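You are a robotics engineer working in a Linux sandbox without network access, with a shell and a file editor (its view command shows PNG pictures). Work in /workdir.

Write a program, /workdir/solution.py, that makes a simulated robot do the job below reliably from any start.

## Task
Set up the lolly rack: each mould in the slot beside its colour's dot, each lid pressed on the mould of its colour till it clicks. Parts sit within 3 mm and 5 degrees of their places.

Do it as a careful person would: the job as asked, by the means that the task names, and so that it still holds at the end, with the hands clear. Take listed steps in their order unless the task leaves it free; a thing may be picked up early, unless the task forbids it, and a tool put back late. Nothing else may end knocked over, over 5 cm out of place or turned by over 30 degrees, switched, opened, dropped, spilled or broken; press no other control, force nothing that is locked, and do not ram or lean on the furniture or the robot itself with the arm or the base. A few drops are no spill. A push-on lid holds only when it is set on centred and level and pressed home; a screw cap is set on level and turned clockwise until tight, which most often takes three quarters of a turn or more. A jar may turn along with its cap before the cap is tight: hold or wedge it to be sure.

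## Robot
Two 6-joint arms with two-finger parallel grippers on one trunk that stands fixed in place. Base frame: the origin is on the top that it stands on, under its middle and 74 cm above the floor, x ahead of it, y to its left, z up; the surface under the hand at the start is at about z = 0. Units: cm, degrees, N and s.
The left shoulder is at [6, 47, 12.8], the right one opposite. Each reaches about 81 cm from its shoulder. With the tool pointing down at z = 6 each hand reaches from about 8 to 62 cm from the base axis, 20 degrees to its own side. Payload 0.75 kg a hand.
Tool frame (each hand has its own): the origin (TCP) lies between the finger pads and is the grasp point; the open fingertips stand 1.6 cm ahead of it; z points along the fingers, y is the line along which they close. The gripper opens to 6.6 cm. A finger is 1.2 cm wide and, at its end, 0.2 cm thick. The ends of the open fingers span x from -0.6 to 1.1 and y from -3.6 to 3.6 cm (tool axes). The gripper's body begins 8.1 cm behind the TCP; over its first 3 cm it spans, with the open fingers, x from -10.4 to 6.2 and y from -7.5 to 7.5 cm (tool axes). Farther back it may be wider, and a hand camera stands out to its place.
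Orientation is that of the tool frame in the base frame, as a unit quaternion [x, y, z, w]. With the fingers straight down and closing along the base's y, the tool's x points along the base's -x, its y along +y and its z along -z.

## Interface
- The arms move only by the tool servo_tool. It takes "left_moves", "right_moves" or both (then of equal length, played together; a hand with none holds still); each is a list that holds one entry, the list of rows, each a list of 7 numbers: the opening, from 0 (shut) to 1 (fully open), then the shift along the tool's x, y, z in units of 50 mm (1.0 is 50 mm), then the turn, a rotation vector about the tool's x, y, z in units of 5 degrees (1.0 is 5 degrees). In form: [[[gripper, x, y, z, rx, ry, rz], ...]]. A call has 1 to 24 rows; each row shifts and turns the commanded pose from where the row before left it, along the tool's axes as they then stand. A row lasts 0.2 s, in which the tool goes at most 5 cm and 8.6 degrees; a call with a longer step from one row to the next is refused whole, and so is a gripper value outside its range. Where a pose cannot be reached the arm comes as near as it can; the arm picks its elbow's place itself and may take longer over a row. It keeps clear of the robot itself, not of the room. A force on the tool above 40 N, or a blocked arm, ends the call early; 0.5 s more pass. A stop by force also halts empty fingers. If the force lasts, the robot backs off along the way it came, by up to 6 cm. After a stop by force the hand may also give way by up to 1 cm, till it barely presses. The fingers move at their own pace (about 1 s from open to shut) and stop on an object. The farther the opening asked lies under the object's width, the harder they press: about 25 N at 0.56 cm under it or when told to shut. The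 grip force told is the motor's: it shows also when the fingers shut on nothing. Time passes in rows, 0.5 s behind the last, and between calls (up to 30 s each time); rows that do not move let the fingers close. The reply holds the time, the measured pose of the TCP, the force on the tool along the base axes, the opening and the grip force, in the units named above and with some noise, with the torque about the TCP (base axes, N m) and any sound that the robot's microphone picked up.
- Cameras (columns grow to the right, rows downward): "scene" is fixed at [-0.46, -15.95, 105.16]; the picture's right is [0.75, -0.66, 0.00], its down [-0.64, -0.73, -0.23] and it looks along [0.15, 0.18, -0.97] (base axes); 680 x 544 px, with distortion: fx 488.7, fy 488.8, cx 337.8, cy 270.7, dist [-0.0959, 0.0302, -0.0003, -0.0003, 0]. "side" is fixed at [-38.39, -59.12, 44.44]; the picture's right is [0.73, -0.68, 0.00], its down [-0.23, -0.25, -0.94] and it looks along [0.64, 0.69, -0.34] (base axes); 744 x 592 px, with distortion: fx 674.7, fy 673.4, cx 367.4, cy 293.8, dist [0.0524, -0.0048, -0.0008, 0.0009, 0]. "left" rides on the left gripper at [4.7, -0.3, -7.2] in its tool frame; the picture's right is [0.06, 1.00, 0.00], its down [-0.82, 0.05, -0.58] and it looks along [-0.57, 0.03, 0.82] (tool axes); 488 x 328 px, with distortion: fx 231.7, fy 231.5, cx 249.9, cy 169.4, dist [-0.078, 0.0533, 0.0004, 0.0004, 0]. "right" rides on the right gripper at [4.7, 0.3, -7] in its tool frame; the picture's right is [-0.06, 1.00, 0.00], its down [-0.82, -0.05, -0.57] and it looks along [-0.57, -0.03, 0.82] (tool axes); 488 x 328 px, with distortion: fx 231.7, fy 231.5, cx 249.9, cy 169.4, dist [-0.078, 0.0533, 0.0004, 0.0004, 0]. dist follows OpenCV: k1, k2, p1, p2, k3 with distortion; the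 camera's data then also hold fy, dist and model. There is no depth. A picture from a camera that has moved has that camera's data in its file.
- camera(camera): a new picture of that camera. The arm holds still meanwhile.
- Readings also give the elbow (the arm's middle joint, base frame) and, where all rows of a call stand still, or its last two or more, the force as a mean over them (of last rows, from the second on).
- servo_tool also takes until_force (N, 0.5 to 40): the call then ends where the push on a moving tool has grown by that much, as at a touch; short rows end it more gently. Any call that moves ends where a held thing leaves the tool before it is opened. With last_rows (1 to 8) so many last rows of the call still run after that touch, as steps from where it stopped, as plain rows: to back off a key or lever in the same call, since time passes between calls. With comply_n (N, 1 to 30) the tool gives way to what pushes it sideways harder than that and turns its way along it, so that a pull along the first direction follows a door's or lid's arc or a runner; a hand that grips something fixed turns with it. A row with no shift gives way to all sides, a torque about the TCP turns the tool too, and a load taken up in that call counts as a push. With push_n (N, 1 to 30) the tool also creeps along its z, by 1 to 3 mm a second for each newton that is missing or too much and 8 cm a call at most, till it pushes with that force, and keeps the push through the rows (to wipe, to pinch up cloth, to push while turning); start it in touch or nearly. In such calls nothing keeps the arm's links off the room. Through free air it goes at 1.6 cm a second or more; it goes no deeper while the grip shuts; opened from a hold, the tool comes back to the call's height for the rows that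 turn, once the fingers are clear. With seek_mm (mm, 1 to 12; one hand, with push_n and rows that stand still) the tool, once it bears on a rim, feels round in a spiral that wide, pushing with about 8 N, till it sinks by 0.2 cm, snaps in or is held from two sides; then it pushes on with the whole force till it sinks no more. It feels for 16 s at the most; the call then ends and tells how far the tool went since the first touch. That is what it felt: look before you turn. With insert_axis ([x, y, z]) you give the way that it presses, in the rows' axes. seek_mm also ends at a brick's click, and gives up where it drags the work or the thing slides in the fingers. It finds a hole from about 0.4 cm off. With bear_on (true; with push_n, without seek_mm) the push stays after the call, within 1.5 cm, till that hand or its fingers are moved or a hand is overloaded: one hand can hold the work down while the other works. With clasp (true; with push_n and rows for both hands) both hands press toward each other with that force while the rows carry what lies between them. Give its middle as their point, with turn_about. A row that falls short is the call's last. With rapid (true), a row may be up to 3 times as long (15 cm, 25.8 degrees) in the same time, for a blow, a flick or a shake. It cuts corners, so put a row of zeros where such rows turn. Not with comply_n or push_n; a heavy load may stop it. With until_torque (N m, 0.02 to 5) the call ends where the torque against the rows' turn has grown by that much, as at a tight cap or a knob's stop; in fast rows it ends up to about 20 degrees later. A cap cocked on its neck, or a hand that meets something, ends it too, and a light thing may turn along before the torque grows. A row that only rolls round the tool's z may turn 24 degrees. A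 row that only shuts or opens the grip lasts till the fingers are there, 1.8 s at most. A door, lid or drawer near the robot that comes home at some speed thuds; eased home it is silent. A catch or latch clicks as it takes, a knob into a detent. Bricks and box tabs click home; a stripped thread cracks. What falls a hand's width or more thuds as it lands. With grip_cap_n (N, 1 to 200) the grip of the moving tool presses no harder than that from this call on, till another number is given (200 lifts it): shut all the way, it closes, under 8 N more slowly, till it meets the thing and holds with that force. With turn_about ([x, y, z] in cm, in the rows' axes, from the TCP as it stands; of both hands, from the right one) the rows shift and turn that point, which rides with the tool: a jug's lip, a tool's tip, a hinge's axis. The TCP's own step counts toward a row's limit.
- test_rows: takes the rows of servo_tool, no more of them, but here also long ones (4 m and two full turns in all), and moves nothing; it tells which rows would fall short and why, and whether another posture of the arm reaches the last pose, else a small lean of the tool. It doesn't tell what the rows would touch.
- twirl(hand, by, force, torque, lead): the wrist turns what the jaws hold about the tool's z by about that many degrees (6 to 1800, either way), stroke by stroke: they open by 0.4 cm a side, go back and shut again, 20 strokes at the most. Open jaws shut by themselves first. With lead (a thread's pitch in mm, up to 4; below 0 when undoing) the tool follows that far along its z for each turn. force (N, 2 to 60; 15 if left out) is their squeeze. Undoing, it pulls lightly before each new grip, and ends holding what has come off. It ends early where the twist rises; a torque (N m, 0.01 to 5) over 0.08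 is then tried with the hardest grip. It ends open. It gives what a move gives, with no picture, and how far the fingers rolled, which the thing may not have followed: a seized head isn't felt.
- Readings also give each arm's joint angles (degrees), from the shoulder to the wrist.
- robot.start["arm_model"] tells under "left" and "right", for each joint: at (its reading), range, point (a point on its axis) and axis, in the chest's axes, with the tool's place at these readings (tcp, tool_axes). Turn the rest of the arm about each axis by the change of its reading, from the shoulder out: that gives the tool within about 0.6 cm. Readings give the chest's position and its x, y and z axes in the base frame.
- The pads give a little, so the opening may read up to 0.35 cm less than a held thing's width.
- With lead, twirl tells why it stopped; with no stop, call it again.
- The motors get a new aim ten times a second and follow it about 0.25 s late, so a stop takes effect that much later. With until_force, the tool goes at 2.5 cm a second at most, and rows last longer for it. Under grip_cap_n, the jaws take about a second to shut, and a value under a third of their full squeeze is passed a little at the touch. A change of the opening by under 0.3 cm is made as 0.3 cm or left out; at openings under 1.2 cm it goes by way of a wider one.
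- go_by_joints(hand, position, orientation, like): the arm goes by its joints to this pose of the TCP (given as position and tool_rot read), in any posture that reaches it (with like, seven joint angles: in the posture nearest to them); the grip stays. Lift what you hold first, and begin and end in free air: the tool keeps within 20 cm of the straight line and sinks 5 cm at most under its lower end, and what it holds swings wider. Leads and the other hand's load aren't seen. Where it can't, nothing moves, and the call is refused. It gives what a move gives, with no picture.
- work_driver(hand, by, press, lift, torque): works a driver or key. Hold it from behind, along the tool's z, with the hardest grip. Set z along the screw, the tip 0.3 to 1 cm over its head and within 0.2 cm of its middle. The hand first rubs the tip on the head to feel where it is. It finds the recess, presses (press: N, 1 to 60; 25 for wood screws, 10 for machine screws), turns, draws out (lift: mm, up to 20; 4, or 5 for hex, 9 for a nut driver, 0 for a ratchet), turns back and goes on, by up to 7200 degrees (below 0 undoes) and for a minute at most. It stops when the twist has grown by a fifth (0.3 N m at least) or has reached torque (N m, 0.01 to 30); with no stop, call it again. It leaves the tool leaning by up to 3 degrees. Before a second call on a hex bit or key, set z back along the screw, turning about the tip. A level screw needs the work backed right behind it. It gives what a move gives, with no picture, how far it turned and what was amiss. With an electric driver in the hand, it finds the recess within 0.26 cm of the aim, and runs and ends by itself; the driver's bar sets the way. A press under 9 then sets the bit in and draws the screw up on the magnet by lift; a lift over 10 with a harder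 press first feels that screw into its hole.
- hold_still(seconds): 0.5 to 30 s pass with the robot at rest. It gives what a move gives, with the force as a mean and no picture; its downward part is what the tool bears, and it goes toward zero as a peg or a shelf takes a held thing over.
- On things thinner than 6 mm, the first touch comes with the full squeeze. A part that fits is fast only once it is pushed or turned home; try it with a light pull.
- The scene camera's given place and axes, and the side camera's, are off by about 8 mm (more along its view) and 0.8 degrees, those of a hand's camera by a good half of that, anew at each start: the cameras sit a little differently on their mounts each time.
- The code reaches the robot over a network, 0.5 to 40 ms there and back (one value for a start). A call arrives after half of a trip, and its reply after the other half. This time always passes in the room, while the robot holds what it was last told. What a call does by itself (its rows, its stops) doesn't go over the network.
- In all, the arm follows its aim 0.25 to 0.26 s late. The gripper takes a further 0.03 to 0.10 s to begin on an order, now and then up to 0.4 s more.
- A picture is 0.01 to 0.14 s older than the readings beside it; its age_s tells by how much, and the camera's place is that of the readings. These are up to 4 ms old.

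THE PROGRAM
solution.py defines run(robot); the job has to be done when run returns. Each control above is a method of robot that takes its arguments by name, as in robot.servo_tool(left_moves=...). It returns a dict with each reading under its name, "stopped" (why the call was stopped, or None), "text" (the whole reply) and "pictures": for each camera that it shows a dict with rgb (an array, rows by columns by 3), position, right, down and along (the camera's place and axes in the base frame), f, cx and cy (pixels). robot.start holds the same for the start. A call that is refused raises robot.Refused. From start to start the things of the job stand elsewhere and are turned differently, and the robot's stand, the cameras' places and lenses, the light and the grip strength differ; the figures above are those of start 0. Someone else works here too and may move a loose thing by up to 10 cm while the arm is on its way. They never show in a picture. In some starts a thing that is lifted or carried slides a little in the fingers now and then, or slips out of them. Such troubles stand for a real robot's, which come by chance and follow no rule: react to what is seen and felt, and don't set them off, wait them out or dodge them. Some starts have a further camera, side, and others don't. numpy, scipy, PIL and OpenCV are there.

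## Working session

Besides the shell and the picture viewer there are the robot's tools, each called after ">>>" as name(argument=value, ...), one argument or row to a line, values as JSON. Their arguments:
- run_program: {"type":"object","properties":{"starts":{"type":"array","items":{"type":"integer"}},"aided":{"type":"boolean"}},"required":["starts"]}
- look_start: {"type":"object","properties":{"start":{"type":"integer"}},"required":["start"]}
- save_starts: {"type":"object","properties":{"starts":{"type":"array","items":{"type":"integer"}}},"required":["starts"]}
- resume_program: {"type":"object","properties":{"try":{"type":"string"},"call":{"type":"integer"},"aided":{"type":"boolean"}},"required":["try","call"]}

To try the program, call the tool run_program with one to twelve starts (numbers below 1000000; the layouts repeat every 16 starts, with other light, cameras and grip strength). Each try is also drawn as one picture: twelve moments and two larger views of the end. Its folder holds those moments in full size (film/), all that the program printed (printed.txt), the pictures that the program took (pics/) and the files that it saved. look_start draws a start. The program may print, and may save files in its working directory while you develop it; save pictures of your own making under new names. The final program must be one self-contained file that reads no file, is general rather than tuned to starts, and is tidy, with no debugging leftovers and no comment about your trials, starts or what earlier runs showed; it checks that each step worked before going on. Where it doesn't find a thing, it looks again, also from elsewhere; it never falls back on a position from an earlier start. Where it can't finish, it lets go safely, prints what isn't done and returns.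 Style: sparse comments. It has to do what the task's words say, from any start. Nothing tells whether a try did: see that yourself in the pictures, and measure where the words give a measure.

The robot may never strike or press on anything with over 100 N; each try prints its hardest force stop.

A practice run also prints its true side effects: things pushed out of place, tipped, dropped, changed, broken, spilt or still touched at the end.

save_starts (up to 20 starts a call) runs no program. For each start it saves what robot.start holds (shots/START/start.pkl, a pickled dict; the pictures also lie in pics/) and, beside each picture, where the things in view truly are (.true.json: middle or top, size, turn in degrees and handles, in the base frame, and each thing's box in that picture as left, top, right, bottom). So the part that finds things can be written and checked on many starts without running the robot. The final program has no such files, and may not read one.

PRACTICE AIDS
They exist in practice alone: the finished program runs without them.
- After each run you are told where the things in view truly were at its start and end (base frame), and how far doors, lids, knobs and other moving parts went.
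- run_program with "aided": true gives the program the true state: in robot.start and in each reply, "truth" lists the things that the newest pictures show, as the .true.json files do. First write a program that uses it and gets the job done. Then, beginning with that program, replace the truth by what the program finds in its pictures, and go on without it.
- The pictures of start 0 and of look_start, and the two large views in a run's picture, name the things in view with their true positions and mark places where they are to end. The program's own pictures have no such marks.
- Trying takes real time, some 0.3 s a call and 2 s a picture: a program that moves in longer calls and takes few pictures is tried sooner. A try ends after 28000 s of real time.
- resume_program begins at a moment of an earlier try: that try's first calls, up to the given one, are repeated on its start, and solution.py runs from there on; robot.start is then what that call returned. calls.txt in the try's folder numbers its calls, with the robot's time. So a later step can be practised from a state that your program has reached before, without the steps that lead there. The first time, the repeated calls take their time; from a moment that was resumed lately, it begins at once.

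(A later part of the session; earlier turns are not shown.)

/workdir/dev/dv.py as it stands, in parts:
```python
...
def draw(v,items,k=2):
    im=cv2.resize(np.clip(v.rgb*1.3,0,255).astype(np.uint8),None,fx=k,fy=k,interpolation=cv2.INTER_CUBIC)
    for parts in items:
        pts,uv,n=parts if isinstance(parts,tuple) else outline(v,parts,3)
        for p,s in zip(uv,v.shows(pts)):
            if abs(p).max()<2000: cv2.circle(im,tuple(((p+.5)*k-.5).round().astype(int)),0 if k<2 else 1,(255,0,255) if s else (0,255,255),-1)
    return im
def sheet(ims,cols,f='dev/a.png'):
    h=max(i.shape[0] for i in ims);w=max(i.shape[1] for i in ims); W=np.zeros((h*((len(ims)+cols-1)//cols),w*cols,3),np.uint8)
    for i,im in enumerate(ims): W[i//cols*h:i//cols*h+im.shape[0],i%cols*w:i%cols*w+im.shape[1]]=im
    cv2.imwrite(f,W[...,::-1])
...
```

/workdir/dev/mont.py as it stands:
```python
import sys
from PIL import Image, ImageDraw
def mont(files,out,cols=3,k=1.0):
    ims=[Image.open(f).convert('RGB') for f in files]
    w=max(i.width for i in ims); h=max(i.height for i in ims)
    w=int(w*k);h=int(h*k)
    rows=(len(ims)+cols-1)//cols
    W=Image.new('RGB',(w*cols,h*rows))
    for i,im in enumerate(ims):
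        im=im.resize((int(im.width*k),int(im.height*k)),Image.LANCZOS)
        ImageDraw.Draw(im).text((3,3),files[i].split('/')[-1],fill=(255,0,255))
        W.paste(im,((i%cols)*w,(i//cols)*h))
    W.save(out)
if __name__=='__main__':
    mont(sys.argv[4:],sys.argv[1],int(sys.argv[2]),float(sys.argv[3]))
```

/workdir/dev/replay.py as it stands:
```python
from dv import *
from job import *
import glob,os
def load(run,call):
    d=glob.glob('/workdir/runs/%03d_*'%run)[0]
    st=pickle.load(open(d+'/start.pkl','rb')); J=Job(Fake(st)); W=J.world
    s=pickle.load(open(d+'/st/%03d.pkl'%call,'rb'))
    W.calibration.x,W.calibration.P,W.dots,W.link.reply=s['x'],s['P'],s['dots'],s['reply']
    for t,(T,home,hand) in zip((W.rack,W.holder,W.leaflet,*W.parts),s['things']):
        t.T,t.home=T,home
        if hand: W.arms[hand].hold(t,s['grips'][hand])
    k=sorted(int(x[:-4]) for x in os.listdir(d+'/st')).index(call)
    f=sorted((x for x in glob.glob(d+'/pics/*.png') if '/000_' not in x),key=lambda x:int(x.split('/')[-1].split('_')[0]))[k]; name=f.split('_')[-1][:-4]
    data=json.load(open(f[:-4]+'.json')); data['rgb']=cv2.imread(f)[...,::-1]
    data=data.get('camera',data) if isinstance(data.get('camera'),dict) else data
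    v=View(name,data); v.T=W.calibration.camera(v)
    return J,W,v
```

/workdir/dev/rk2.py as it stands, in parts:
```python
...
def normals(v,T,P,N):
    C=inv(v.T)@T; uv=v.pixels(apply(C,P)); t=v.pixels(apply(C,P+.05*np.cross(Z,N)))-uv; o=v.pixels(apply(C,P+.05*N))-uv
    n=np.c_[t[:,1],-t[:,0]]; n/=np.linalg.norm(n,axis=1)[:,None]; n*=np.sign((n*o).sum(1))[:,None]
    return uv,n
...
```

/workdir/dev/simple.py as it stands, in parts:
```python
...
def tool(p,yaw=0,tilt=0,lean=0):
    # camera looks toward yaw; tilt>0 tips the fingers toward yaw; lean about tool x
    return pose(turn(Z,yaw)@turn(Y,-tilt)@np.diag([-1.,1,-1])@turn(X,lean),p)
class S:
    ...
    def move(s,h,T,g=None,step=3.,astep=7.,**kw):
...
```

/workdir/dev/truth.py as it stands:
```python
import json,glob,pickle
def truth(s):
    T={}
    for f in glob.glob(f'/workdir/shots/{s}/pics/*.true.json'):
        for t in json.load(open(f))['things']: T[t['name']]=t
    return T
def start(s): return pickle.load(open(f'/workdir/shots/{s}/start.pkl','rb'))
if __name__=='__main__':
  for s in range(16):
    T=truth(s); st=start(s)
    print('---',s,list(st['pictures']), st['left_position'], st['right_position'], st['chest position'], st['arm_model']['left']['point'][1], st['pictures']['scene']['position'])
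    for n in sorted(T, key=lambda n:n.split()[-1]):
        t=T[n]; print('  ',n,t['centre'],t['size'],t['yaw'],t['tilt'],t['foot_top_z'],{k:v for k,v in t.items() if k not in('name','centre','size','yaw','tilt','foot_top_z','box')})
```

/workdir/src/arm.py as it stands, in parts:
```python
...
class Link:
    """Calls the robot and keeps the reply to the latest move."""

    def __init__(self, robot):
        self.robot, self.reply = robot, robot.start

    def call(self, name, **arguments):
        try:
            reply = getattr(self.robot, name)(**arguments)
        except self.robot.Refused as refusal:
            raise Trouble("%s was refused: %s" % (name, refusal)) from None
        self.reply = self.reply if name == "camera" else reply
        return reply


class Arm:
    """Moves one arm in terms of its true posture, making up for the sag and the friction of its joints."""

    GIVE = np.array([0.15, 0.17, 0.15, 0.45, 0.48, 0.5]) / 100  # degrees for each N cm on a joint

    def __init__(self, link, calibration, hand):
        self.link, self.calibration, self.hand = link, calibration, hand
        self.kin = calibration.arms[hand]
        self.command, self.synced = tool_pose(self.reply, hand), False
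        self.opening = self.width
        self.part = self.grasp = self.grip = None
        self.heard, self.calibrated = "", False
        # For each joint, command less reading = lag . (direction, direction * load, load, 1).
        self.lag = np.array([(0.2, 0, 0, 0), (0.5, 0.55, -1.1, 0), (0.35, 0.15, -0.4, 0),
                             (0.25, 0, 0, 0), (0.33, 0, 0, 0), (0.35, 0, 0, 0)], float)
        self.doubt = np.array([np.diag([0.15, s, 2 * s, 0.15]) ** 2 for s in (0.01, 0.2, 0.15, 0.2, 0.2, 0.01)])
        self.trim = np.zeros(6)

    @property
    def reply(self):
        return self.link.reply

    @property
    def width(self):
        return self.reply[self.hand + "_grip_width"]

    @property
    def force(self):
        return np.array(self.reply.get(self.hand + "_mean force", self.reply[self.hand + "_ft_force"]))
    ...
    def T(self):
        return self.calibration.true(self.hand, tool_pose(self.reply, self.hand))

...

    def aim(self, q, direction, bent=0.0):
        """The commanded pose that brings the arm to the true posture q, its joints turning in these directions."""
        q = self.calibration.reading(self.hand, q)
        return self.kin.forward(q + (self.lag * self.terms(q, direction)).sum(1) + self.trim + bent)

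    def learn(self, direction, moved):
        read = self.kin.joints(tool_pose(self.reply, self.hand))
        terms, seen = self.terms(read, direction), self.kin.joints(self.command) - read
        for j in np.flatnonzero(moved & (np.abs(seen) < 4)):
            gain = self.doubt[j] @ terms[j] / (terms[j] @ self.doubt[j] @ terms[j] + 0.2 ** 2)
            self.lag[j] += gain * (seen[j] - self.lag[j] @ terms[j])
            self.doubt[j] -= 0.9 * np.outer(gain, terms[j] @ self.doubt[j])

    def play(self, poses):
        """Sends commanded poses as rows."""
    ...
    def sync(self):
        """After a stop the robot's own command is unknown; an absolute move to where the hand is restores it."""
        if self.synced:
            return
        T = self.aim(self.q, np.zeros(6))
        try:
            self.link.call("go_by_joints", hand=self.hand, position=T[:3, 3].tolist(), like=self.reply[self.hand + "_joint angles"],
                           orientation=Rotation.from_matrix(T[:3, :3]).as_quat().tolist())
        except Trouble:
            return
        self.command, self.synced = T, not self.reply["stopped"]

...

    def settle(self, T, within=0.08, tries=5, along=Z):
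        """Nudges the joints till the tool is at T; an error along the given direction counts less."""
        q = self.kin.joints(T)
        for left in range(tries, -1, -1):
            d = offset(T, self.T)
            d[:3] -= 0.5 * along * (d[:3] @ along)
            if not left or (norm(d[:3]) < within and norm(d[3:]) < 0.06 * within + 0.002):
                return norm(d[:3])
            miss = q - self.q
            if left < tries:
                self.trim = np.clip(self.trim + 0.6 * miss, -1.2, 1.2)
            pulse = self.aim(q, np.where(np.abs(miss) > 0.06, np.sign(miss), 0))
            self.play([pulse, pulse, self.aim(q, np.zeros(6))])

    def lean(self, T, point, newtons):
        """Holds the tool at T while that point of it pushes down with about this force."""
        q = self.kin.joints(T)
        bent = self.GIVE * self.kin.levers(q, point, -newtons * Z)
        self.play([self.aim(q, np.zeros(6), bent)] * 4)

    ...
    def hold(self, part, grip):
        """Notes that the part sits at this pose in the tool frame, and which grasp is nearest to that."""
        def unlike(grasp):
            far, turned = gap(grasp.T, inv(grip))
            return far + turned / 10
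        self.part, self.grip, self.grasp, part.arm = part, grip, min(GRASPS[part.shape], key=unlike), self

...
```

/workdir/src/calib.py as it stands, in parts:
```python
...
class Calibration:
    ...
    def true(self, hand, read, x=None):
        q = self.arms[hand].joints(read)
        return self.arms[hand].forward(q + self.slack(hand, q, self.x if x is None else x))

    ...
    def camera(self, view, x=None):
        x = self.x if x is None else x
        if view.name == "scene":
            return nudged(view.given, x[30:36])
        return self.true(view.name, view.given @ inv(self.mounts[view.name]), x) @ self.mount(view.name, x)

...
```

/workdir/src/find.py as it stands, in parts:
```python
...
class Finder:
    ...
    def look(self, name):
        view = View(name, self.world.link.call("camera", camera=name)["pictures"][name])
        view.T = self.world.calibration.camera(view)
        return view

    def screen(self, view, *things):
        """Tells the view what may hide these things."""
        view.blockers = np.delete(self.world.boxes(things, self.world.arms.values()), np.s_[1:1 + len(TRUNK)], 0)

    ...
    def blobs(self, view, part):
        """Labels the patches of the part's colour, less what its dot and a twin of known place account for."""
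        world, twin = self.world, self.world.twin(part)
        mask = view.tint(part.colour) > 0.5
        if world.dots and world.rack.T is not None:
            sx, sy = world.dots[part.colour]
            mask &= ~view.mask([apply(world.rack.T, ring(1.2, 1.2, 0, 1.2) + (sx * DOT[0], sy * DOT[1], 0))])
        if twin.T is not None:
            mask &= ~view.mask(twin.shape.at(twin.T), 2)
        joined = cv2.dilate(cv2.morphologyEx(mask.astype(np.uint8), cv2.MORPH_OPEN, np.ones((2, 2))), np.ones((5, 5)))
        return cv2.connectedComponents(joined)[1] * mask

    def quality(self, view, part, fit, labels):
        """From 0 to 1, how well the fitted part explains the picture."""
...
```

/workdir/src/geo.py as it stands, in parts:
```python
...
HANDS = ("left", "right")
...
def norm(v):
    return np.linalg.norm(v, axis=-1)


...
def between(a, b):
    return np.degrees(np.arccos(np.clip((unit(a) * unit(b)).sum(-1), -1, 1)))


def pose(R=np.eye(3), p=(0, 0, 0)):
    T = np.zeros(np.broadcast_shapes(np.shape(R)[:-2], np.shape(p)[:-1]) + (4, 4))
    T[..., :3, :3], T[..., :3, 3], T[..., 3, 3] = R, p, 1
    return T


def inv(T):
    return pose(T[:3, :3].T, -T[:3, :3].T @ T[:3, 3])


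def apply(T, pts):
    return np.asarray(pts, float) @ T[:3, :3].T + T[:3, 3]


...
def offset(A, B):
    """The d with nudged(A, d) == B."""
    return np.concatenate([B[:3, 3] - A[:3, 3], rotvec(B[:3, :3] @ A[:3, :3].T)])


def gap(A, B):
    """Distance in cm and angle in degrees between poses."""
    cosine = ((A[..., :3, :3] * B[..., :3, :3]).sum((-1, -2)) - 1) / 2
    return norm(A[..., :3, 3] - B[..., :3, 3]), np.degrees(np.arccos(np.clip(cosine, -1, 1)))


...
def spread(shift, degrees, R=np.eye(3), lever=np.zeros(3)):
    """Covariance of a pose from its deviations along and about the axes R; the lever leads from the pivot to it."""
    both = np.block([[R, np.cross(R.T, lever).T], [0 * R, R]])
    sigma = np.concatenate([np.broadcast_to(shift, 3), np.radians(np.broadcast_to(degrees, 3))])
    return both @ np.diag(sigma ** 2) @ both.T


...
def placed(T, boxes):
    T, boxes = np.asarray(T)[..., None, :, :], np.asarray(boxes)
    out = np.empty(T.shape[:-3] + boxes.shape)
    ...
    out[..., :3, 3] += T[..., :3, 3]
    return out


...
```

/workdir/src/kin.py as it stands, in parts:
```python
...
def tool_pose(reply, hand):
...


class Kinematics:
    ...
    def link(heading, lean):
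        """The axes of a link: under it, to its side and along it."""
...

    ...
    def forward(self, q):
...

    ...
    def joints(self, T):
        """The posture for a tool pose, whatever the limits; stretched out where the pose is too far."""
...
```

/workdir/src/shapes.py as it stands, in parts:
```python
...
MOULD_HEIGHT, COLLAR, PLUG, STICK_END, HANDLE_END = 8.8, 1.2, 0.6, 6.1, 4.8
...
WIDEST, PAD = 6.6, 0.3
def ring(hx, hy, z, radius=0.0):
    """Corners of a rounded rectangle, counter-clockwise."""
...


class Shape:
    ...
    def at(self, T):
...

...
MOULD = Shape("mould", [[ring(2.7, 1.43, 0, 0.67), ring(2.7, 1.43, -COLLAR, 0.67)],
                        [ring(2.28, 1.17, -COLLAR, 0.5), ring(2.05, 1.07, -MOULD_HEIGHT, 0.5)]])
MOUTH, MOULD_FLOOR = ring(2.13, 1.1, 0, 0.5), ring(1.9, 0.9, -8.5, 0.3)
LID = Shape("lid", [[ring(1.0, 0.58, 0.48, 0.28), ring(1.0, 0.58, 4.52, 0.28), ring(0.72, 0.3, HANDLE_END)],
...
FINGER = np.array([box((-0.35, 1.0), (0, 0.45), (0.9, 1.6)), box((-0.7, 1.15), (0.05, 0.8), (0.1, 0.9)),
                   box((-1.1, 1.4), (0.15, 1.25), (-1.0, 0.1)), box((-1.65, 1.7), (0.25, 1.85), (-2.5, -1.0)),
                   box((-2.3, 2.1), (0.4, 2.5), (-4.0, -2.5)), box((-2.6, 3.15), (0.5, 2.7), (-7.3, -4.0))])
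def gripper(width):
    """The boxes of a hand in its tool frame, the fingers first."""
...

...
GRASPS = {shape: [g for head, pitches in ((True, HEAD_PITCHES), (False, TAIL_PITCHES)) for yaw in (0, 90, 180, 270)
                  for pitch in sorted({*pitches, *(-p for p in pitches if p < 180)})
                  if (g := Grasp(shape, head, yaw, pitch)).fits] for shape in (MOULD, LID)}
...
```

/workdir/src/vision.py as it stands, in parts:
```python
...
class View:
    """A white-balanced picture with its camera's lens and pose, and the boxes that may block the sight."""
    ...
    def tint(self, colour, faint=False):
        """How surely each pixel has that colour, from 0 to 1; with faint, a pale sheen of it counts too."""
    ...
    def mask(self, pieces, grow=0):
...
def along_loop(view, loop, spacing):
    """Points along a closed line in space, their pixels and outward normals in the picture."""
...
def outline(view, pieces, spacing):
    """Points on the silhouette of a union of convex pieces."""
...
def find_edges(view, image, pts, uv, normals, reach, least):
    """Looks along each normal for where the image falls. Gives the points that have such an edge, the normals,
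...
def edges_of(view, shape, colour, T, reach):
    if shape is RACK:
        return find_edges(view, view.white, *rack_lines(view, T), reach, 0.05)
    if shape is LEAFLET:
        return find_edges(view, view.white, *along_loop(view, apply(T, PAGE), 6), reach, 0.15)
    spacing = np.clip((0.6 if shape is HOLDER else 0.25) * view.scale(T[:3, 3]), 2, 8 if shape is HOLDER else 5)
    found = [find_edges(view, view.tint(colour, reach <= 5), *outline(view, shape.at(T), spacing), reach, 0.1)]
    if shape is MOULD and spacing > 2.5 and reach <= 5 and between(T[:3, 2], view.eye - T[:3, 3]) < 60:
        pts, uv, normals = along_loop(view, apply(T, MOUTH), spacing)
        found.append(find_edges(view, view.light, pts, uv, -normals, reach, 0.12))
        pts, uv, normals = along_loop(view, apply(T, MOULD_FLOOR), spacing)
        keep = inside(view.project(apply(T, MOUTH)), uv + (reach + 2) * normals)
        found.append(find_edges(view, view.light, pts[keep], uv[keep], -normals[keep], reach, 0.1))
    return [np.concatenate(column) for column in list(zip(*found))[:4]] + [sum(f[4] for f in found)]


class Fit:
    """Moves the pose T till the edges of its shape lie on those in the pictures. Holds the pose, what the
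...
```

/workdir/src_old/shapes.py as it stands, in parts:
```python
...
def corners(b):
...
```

View /workdir/dev/a.png

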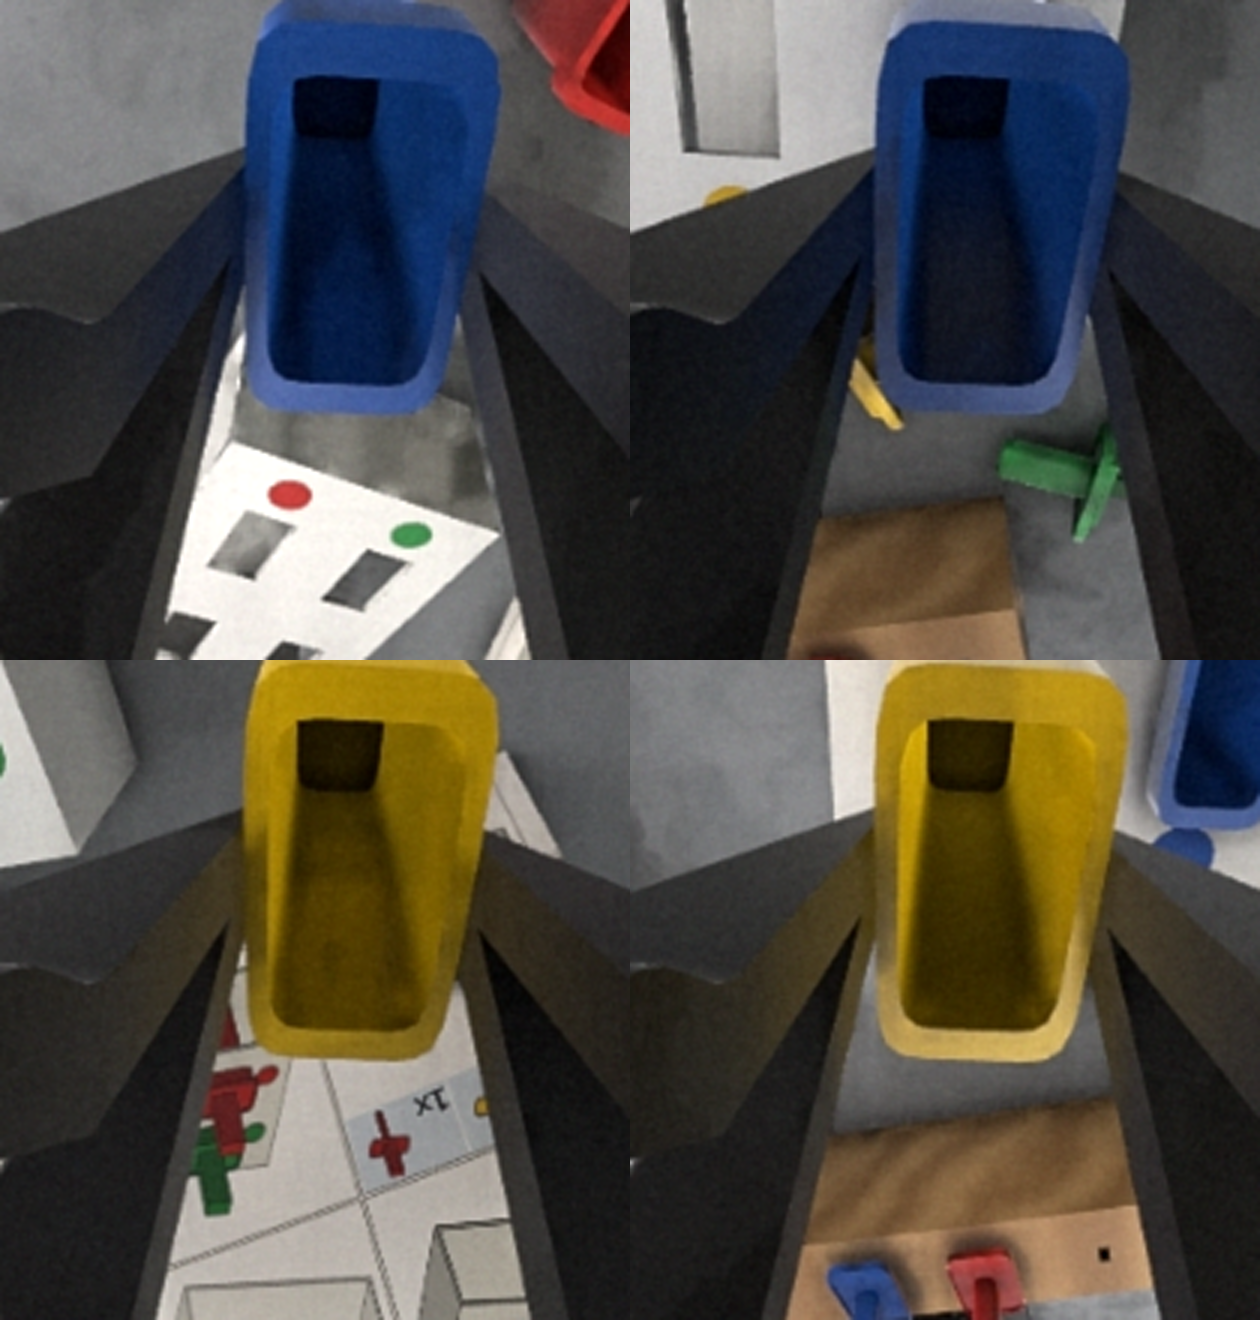

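```bash
cd /workdir; grep -v creep runs/012_start3/printed.txt | sed -n 318,362p | cut -c1-170; cd runs/012_start3/ov; python3 /workdir/dev/mont.py /workdir/dev/a.png 2 0.7 465_right.jpg 467_right.jpg $(ls | awk -F_ '$1>467 && $1<483' | grep -v scene | head -4)
```

```text
[449 655s] plan green lid pick R Tx90 > hand over L Hy0 > fit
[452 664s]    locate green lid q 0.95 (array([ 29.05, -20.15,   1.59]), 101) 0.44 true [29.7, -20.4, 1.8] yaw -108.0 tilt 103
[452 664s]    rack right False share 1.00 n 4 moved [-0.08 -0.05 -0.01 -0.01 -0.02  0.01]
[452 664s]    holder True share 0.97 [ 0.04 -0.   -0.02  0.13  0.05  0.2 ]
[452 664s]    leaflet False share 1.00 [0. 0. 0. 0. 0. 0.]
[452 664s]    see yellow lid q 0.93 [-0.03 -0.02 -0.05 -0.02 -0.05  0.91] 
[452 664s]    see red lid q 0.00 [-0.39 -0.14 -0.1   0.02 -4.15 -0.13] 
[452 664s] plan green lid pick R Tx90 > hand over L Hy0 > fit
[455 667s]    see green lid q 0.94 [ 0.01 -0.04 -0.03 -1.07  0.12 -0.09] 
[455 667s]    rack right False share 0.00 n 0 moved [0. 0. 0. 0. 0. 0.]
[455 667s]    holder False share 0.00 [0. 0. 0. 0. 0. 0.]
[455 667s]    leaflet False share 0.00 [0. 0. 0. 0. 0. 0.]
[455 667s]    see yellow lid q 0.86 [ 0.03  0.04 -0.06  0.65 -0.28 -0.54] 
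[455 667s]    see red lid q 0.00 [0. 0. 0. 0. 0. 0.] 
[460 672s]    see green lid q 0.94 [-0.03  0.    0.01 -0.45 -1.41  0.01] 
[462 674s]    see green lid q 0.89 [ 0.   -0.03 -0.03  0.43 -0.05  0.16] 
[463 675s]    shut 0.84
[465 677s]    held green lid q 0.71 w 0.84 change [-0.02 -0.11 -0.14 -0.11 -0.87  0.23] vs Tx90 [-0.1  -0.06 -0.17  0.46 -0.81 -0.11] true [29.7, -20.2, 13.0] yaw -108.0 
[465 677s] plan green lid hand over L Hy0 > fit
[467 682s]    held green lid q 0.63 w 0.84 change [-0.03  0.2   0.08 -0.27  0.17  0.01] vs Tx90 [-0.13  0.14 -0.1   0.2  -0.65 -0.1 ] true [27.0, -15.2, 20.3] yaw 149.0 t
[470 688s]    see green lid q 0.79 [-0.28 -0.27  0.04 -1.54  1.4  -0.07] 
[475 693s]    see green lid q 0.00 [ 0.02  0.01  0.16 -7.35 -0.38  4.06] 
Setback with the green lid: it was lost from sight.
[480 702s]    rack scene True share 1.00 n 263 moved [ 0.   -0.01  0.01 -0.04  0.06 -0.05]
[480 702s] survey ym:25,51/13 rm:27,36/0 gl:28,-52/91 yl:18,-12/103 rl:15,-26/1 
[480 702s] plan green lid hand over L Hy0 > fit
[482 707s]    held green lid q 0.58 w 0.77 change [-0.29 -0.02  0.75  0.06  7.41 -0.2 ] vs Tx105 [-0.34  0.2  -0.58 -0.1  -6.15 -0.22] true [27.8, -15.1, 20.0] yaw 147.0 
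[484 712s]    see green lid q 0.70 [-0.27 -0.12  0.02 -2.35 -3.13 -0.11] 
[488 716s]    see green lid q 0.75 [-0.04  0.02 -0.08 -3.14  2.48  3.07] 
[492 719s]    see green lid q 0.73 [ 0.03  0.06  0.13 -2.64  1.    0.41] 
[497 724s]    see green lid q 0.00 [-0.04  0.08 -0.   -4.87 -4.48 -1.53] 
Setback with the green lid: it was lost from sight.
[502 734s]    rack scene True share 1.00 n 263 moved [-0.01 -0.    0.02 -0.04  0.06 -0.01]
[502 734s] survey ym:25,52/13 rm:27,36/0 gl:28,-52/104 yl:18,-12/103 rl:15,-26/1 
[502 734s] plan green lid hand over L Hy0 > fit
[504 739s]    held green lid q 0.65 w 0.74 change [ 0.11  0.01  0.25  6.07 -7.05  3.89] vs Tx105 [-0.33  0.15 -0.75  6.89 -6.59 -1.89] true [36.4, 0.5, 18.3] yaw -168.0 t
[506 743s]    see green lid q 0.74 [ 0.15  0.05  0.03 -0.94 -0.08 -1.19] 
[508 744s]    see green lid q 0.71 [ 0.    0.14  0.04 -0.41  0.61 -0.97] 
[513 750s]    see green lid q 0.00 [ 0.06  0.13  0.1  -0.9  -4.45  5.84] 
Setback with the green lid: it was lost from sight.
[518 761s]    rack scene True share 1.00 n 263 moved [-0.   -0.    0.01 -0.05  0.06 -0.01]
[518 761s] survey ym:26,52/13 rm:27,36/0 gl:28,-52/98 yl:18,-12/103 rl:15,-26/1 
[518 761s] plan green lid hand over L Hy0 > fit
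[520 767s]    held green lid q 0.56 w 0.74 change [-0.    0.06  0.   -1.3  -0.84 -2.29] vs Tx90 [-0.24  0.14  0.18  6.97  7.42 -0.88] true [36.5, 0.4, 18.5] yaw -157.0 ti
[522 770s]    see green lid q 0.73 [ 0.07 -0.01  0.01  1.9  -2.08  2.66] 
```

View /workdir/dev/a.png

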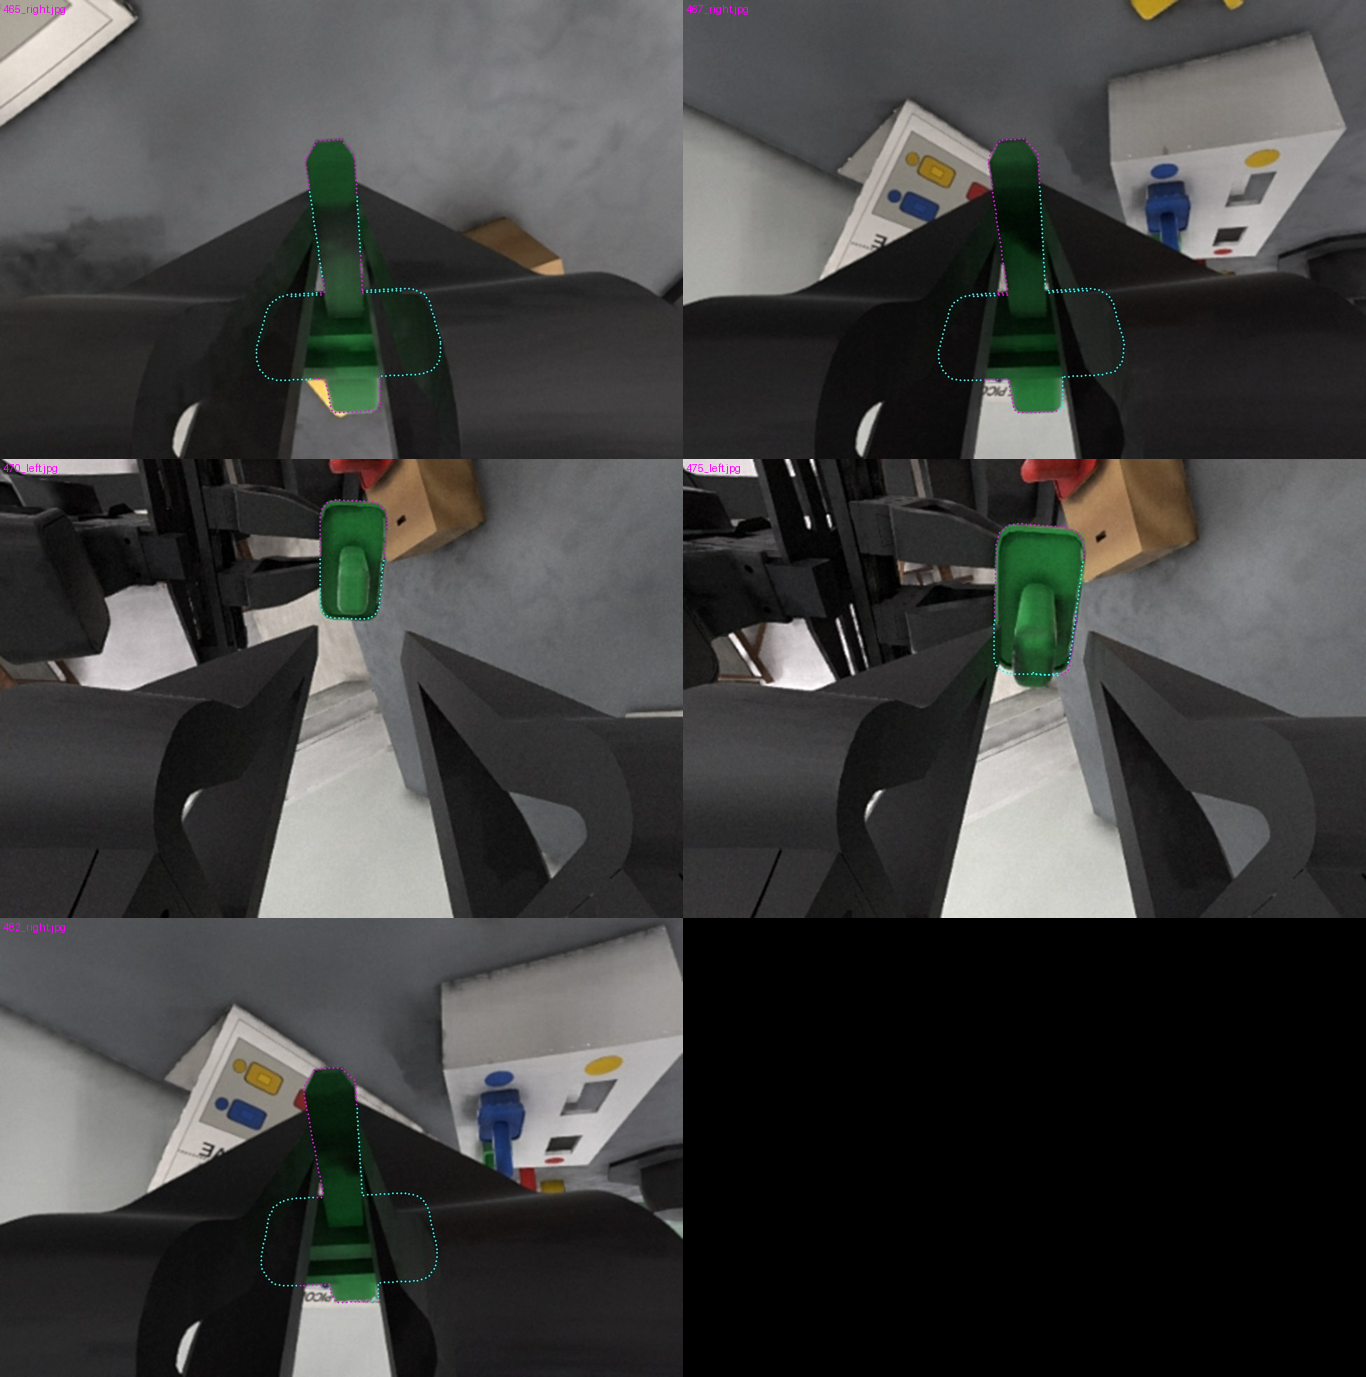

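```bash
cd /workdir/src; python3 - <<'E'
import re
def sub(f,a,b,n=1):
    s=open(f).read(); assert s.count(a)>=1,(f,a); assert n==0 or s.count(a)==n,(f,a,s.count(a)); open(f,'w').write(s.replace(a,b))
# ---- arm
sub('arm.py','''    """Calls the robot and keeps the reply to the latest move."""

    def __init__(self, robot):
        self.robot, self.reply = robot, robot.start
''','''    """Calls the robot and keeps its latest readings."""

    def __init__(self, robot):
        self.robot = robot
        self.note(robot.start)

    def note(self, reply):
        self.reply, self.tools = reply, {h: tool_pose(reply, h) for h in HANDS}
''')
sub('arm.py','''        self.reply = self.reply if name == "camera" else reply
''','''        if name != "camera":
            self.note(reply)
''')
sub('arm.py','''degrees for each N cm on a joint
''','''degrees for each N cm on a joint
    SCATTER = np.array([0.05, 0.16, 0.12, 0.07, 0.07, 0.07])  # degrees by which a nudged joint misses
''')
sub('arm.py','self.command, self.synced = tool_pose(self.reply, hand), False','self.command, self.synced = link.tools[hand], False')
sub('arm.py','''        self.trim = np.zeros(6)

    @property
    def reply''','''
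    @property
    def reply''')
sub('arm.py','self.calibration.true(self.hand, tool_pose(self.reply, self.hand))','self.calibration.true(self.hand, self.link.tools[self.hand])')
sub('arm.py','''    def aim(self, q, direction, bent=0.0):''','''    def aim(self, q, direction=np.zeros(6), more=0.0):''')
sub('arm.py','.sum(1) + self.trim + bent)','.sum(1) + more)')
sub('arm.py','''    def learn(self, direction, moved):
        read = self.kin.joints(tool_pose(self.reply, self.hand))
        terms, seen = self.terms(read, direction), self.kin.joints(self.command) - read''','''    def learn(self, command, direction, moved):
        read = self.kin.joints(self.link.tools[self.hand])
        terms, seen = self.terms(read, direction), self.kin.joints(command) - read''')
sub('arm.py','''                self.trim = np.zeros(6)
                self.command, self.synced = self.aim(self.q, np.zeros(6)), False''','''                self.command, self.synced = self.aim(self.q), False''')
sub('arm.py','T = self.aim(self.q, np.zeros(6))','T = self.aim(self.q)')
sub('arm.py','''        self.trim = np.zeros(6)
        self.play([self.aim(q, d) for q, d in zip(points, directions)])
        if self.synced and len(points) > 4:
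            steady = np.abs(np.sum(directions[-4:], 0)) > 3.9
            self.learn(directions[-1], steady & (np.abs(points[-1] - points[-5]) > 1.5))
''','''        commands = [self.aim(q, d) for q, d in zip(points, directions)]
        self.play(commands + [commands[-1], commands[-1], self.aim(last)])
        if self.synced and len(points) > 4:
            steady = np.abs(np.sum(directions[-4:], 0)) > 3.9
            self.learn(commands[-1], directions[-1], steady & (np.abs(points[-1] - points[-5]) > 1.5))
''')
s=open('arm.py').read()
i=s.index('    def settle('); j=s.index('    def lean(')
s=s[:i]+'''    def settle(self, T, within, point=np.zeros(3), along=Z):
        """Nudges as few joints as will do till that point of the tool is where T puts it.
        A miss along the given direction counts less."""
        tip, weights, more = pose(p=point), np.eye(6) / math.radians(12 * within), np.zeros((3, 6))
        weights[:3, :3] = (np.eye(3) - 0.75 * np.outer(along, along)) / within
        for _ in range(7):
            q, now = self.q, self.T @ tip
            miss = weights @ offset(now, T @ tip)
            slopes = weights @ np.array([offset(now, self.kin.forward(q + 0.1 * e) @ tip) / 0.1 for e in np.eye(6)]).T
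            risk = (norm(slopes.T) * self.SCATTER) ** 2 / 2
            steps = [np.linalg.lstsq(slopes * used, miss, rcond=None)[0] * used for used in itertools.product((0, 1), repeat=6)]
            step = min(steps, key=lambda s: norm(slopes @ s - miss) ** 2 + risk @ (s != 0) + 0.3 * s @ s)
            if norm(miss) < 1 or not step.any():
                return
            way = np.sign(step).astype(int)
            pulse = self.aim(q + step, way, more[way, range(6)])
            self.play([pulse, pulse, pulse, self.aim(q + step)])
            more[way, range(6)] += np.clip(0.8 * (q + step - self.q), -0.4, 0.4) * np.abs(way)

'''+s[j:]
open('arm.py','w').write(s)
sub('arm.py','self.play([self.aim(q, np.zeros(6), bent)] * 4)','self.play([self.aim(q, more=bent)] * 4)')
# ---- vision / shapes
sub('shapes.py','ring(1.9, 0.9, -8.5, 0.3)','ring(1.95, 0.98, -8.5, 0.3)')
# ---- find
sub('find.py','''        view = View(name, self.world.link.call("camera", camera=name)["pictures"][name])
        view.T = self.world.calibration.camera(view)
''','''        link, calibration = self.world.link, self.world.calibration
        view = View(name, link.call("camera", camera=name)["pictures"][name])
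        view.T = calibration.camera(view)
        if name in HANDS:
            link.tools[name] = view.given @ inv(calibration.mounts[name])
''')
sub('find.py','''less what its dot and a twin of known place account for."""''','''less its dot, a twin of known place and its sheen on the fingers."""''')
sub('find.py','''        joined = cv2.dilate(''','''        if view.name in HANDS:
            arm = world.arms[view.name]
            mask &= ~view.mask([corners(B) for B in placed(arm.T, gripper(arm.width)[:2 * len(FINGER)])], 2)
        joined = cv2.dilate(''')
E
cat > /workdir/dev/ih3.py <<'E'
from replay import *
import sys
def deg(d): return np.r_[d[:3],np.degrees(d[3:])]
ims=[]
for c in (53,55,60,67,73,96,98,105,129,131,138,145,152):
    J,W,v=load(12,c); a=W.arms[v.name]; p=a.part; F=J.finder
    g0=inv([g for g in GRASPS[MOULD] if g.head and g.pitch==0 and not g.across and gap(inv(g.T),a.grip)[1]<40][0].T)
    a.hold(p,g0); F.screen(v,p); lab=F.blobs(v,p); tool=a.T; pad=apply(tool,PAD*X+0.5*Z); T0=tool@g0
    pr=spread((0.3,0.15,0.3),(1.2,3,1.2),tool[:3,:3],T0[:3,3]-pad)
    f=Fit([v],MOULD,p.colour,T0,pr,(5,4,3,2,2,2))
    print(c,p,'q %.2f share %.2f'%(F.quality(v,p,f,lab),f.share),deg(offset(g0,inv(tool)@f.T)),'tip',apply(inv(tool)@f.T,-8.8*Z)-apply(g0,-8.8*Z))
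    if c in (53,60,98,138):
        T=f.T; im=draw(v,[MOULD.at(T),along_loop(v,apply(T,MOUTH),3),along_loop(v,apply(T,MOULD_FLOOR),3)],3); ims.append(im[180:870,420:1050])
sheet(ims,2,'a.png')
E
cd /workdir/dev; sed -i 's/    W.calibration.x,W.calibration.P,W.dots,W.link.reply=s\[.x.\],s\[.P.\],s\[.dots.\],s\[.reply.\]/    W.calibration.x,W.calibration.P,W.dots=s["x"],s["P"],s["dots"]; W.link.note(s["reply"])/; s/    v=View(name,data); v.T=W.calibration.camera(v)/    v=View(name,data); v.T=W.calibration.camera(v)\n    if name in HANDS: W.link.tools[name]=v.given@inv(W.calibration.mounts[name])/' replay.py; python3 ih3.py
```

```text
53 blue mould q 0.75 share 0.57 [-0.11  0.06 -0.07  1.05 -0.19  0.39] tip [-0.14 -0.1  -0.07]
55 blue mould q 0.66 share 0.48 [-0.16  0.11 -0.02  1.22 -0.34  1.01] tip [-0.21 -0.08 -0.02]
60 blue mould q 0.64 share 0.46 [-0.18  0.1  -0.01  1.23 -0.52  0.97] tip [-0.26 -0.09 -0.01]
67 blue mould q 0.66 share 0.50 [-0.16  0.09 -0.04  1.19 -0.37  0.65] tip [-0.22 -0.1  -0.04]
73 blue mould q 0.67 share 0.51 [-0.21  0.09 -0.01  1.18  0.23  1.05] tip [-0.18 -0.09 -0.01]
96 green mould q 0.72 share 0.55 [-0.11 -0.   -0.12 -0.29 -0.08 -0.63] tip [-0.12  0.04 -0.12]
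98 green mould q 0.73 share 0.60 [-0.12  0.01 -0.07 -0.19 -0.35 -0.08] tip [-0.18  0.04 -0.07]
105 green mould q 0.71 share 0.61 [-0.37  0.03  0.08  0.04  1.03 -0.26] tip [-0.21  0.03  0.08]
129 yellow mould q 0.71 share 0.52 [ 0.06  0.03 -0.03  0.58 -0.06 -0.39] tip [ 0.05 -0.06 -0.03]
131 yellow mould q 0.72 share 0.57 [-0.22  0.05  0.17  0.74  1.74 -0.45] tip [ 0.05 -0.06  0.17]
138 yellow mould q 0.73 share 0.59 [-0.22  0.05  0.17  0.71  1.83 -0.45] tip [ 0.07 -0.06  0.16]
145 yellow mould q 0.66 share 0.46 [-0.21  0.06  0.2   0.75  1.13 -0.5 ] tip [-0.04 -0.06  0.2 ]
152 yellow mould q 0.74 share 0.58 [-0.22  0.06  0.2   0.74  1.08 -0.32] tip [-0.05 -0.06  0.19]
```

View /workdir/dev/a.png

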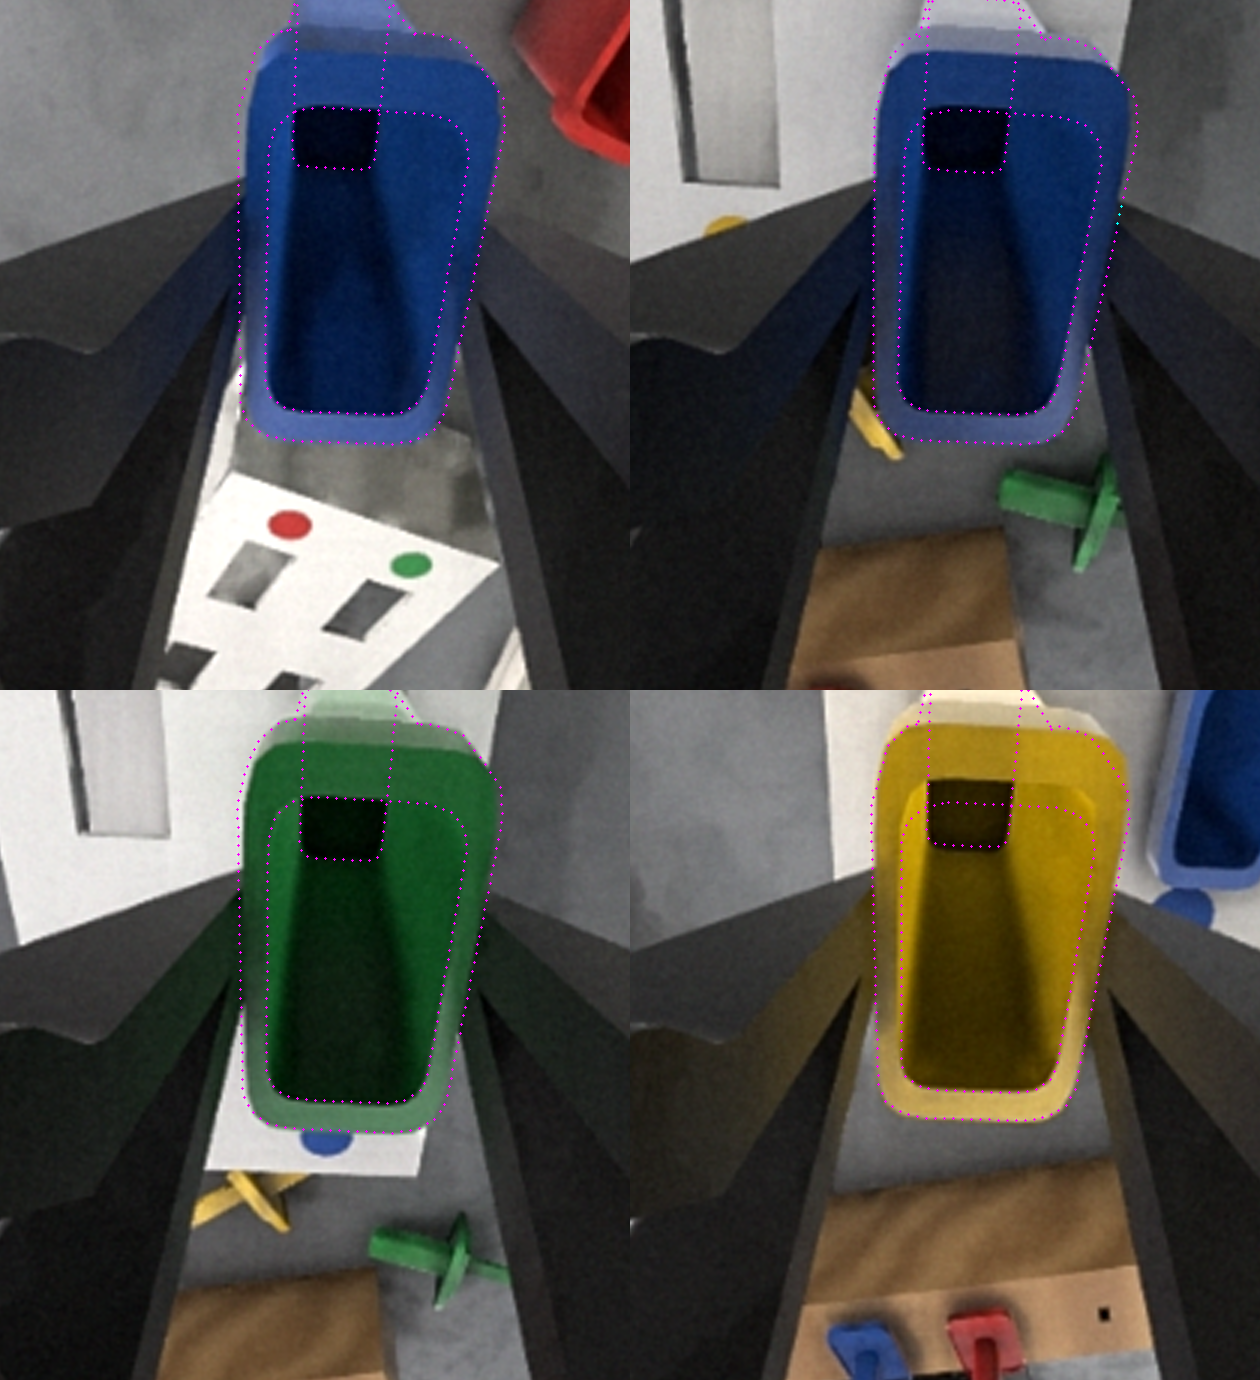

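```bash
cd /workdir/src; python3 - <<'E'
s=open('vision.py').read()
i=s.index('    found = [find_edges(view, view.tint(colour, reach <= 5)'); j=s.index('        pts, uv, normals = along_loop(view, apply(T, MOUTH), spacing)')
s=s[:i]+'''    pts, uv, normals = outline(view, shape.at(T), spacing)
    open_end = shape is MOULD and spacing > 2.5 and between(T[:3, 2], view.eye - T[:3, 3]) < 60
    # Seen at a grazing angle, the collar's side mirrors what lies beyond it.
    keep = ~(open_end & (np.abs((pts - T[:3, 3]) @ T[:3, 2] + COLLAR) < 0.9) & (between(T[:3, 2], view.eye - pts) < 28))
    found = [find_edges(view, view.tint(colour, reach <= 5), pts[keep], uv[keep], normals[keep], reach, 0.1)]
    if open_end and reach <= 8:
'''+s[j:]
open('vision.py','w').write(s)
E
cd ../dev; python3 -c "
from truth import *
for n,t in truth(3).items(): print(n,t['size'])"; cat > ih4.py <<'E'
from replay import *
import vision,shapes
def deg(d): return np.r_[d[:3],np.degrees(d[3:])]
data=[]
for c in (53,55,60,67,73,96,98,105,129,131,138,145,152):
    J,W,v=load(12,c); a=W.arms[v.name]; p=a.part; F=J.finder
    g0=inv([g for g in GRASPS[MOULD] if g.head and g.pitch==0 and not g.across and gap(inv(g.T),a.grip)[1]<40][0].T)
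    a.hold(p,g0); F.screen(v,p); data.append((c,v,p.colour,a.T,g0))
def go(par,show=False):
    hx,hy,r,mx,my,mr,fx,fy=par
    MOULD.pieces[0]=np.vstack([ring(hx,hy,0,r),ring(2.7,1.43,-COLLAR,0.67)]) if TAPER else np.vstack([ring(hx,hy,0,r),ring(hx,hy,-COLLAR,r)])
    vision.MOUTH,vision.MOULD_FLOOR=ring(mx,my,0,mr),ring(fx,fy,-8.5,0.3)
    tot=0
    for c,v,col,tool,g0 in data:
        pad=apply(tool,PAD*X+0.5*Z); T0=tool@g0
        pr=spread((0.3,0.15,0.3),(1.2,3,1.2),tool[:3,:3],T0[:3,3]-pad)
        f=Fit([v],MOULD,col,T0,pr,(6,4,3,2,2))
        pts,n,d,w,cnt=edges_of(v,MOULD,col,f.T,3)
        tot+=(w*np.exp(-d**2/1.0)).sum()/cnt
        if show: print(c,col,'share %.2f'%f.share,deg(offset(g0,inv(tool)@f.T)),'tip',apply(inv(tool)@f.T,-8.8*Z)-apply(g0,-8.8*Z))
    return tot/len(data)
for TAPER in (False,):
    par=np.array([2.7,1.43,0.67,2.13,1.1,0.5,1.95,0.98]); best=go(par,True)
    for st in (0.05,0.03,0.015):
        for rep in range(2):
          for i in range(1,8):
            for sg in (1,-1):
                while True:
                    p2=par.copy(); p2[i]+=sg*st*(2 if i in(2,5) else 1); b=go(p2)
                    if b>best+1e-4: best,par=b,p2
                    else: break
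        print(st,par,best,flush=True)
    go(par,True)
E
time python3 ih4.py
```

```text
lolly rack [21.0, 13.0, 8.2]
red mould [5.4, 2.9, 8.8]
yellow mould [5.4, 2.9, 8.8]
green mould [5.4, 2.9, 8.8]
blue mould [5.4, 2.9, 8.8]
red lid [5.7, 3.2, 10.9]
yellow lid [5.7, 3.2, 10.9]
green lid [5.7, 3.2, 10.9]
blue lid [5.7, 3.2, 10.9]
leaflet [42.0, 19.3, 26.5]
lid holder [8.0, 23.6, 6.8]
53 blue share 0.58 [-0.09  0.05 -0.1   0.98 -0.15  0.07] tip [-0.11 -0.1  -0.1 ]
55 blue share 0.49 [-0.23  0.1   0.03  1.19  0.03  0.63] tip [-0.22 -0.08  0.03]
60 blue share 0.54 [-0.3   0.1   0.07  1.3   0.14  0.52] tip [-0.28 -0.1   0.07]
67 blue share 0.48 [-0.18  0.08 -0.03  1.2  -0.41  0.33] tip [-0.24 -0.11 -0.03]
73 blue share 0.53 [-0.15  0.06 -0.07  1.17 -0.03 -0.11] tip [-0.15 -0.12 -0.08]
96 green share 0.58 [-0.3   0.03  0.02 -0.13  1.01 -0.18] tip [-0.14  0.05  0.02]
98 green share 0.62 [-0.34  0.04  0.07 -0.04  0.79 -0.22] tip [-0.22  0.04  0.07]
105 green share 0.62 [-0.35  0.03  0.07 -0.03  0.85 -0.27] tip [-0.22  0.04  0.07]
129 yellow share 0.54 [ 0.08  0.01 -0.05  0.5  -0.06 -0.55] tip [ 0.07 -0.07 -0.05]
131 yellow share 0.49 [-0.03  0.05  0.05  0.67  0.2   0.5 ] tip [ 0.   -0.05  0.05]
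138 yellow share 0.50 [-0.03  0.05  0.05  0.68  0.32  0.39] tip [ 0.02 -0.05  0.05]
145 yellow share 0.45 [-0.    0.08  0.01  0.85  0.38  0.06] tip [ 0.06 -0.05  0.  ]
152 yellow share 0.51 [-0.02  0.06  0.06  0.69 -0.02  0.43] tip [-0.02 -0.05  0.06]
0.05 [2.7  1.38 0.67 2.13 1.05 0.4  2.   0.98] 0.5447949830547556
0.03 [2.7  1.35 0.73 2.1  1.05 0.46 2.   0.95] 0.5691345401022471
0.015 [2.7  1.35 0.73 2.1  1.05 0.43 2.02 0.95] 0.5697834083070682
53 blue share 0.69 [-0.02  0.07 -0.22  1.07 -0.2   0.58] tip [-0.05 -0.09 -0.22]
55 blue share 0.66 [-0.01  0.08 -0.23  1.09 -0.21  0.53] tip [-0.04 -0.09 -0.23]
60 blue share 0.63 [-0.03  0.07 -0.24  1.13 -0.17  0.51] tip [-0.05 -0.1  -0.24]
67 blue share 0.61 [-0.05  0.06 -0.23  1.07  0.3   0.31] tip [-0.01 -0.1  -0.23]
73 blue share 0.66 [-0.05  0.06 -0.24  1.07  0.3   0.35] tip [-0.01 -0.1  -0.24]
96 green share 0.72 [-0.02  0.01 -0.26 -0.26 -0.09  0.04] tip [-0.04  0.05 -0.26]
98 green share 0.74 [-0.02  0.01 -0.27 -0.18  0.01 -0.03] tip [-0.02  0.04 -0.27]
105 green share 0.72 [-0.02  0.01 -0.28 -0.17 -0.03 -0.  ] tip [-0.02  0.03 -0.28]
129 yellow share 0.71 [ 0.15  0.02 -0.17  0.59 -0.14 -0.16] tip [ 0.12 -0.07 -0.17]
131 yellow share 0.70 [ 0.14  0.02 -0.16  0.57 -0.14 -0.09] tip [ 0.12 -0.06 -0.16]
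138 yellow share 0.71 [ 0.14  0.02 -0.16  0.55 -0.13 -0.12] tip [ 0.12 -0.06 -0.16]
145 yellow share 0.58 [ 0.15  0.03 -0.17  0.6  -0.17 -0.37] tip [ 0.12 -0.06 -0.17]
152 yellow share 0.71 [ 0.14  0.03 -0.17  0.53 -0.09 -0.06] tip [ 0.12 -0.05 -0.17]
real	0m24.909s
user	0m24.915s
sys	0m0.146s
```

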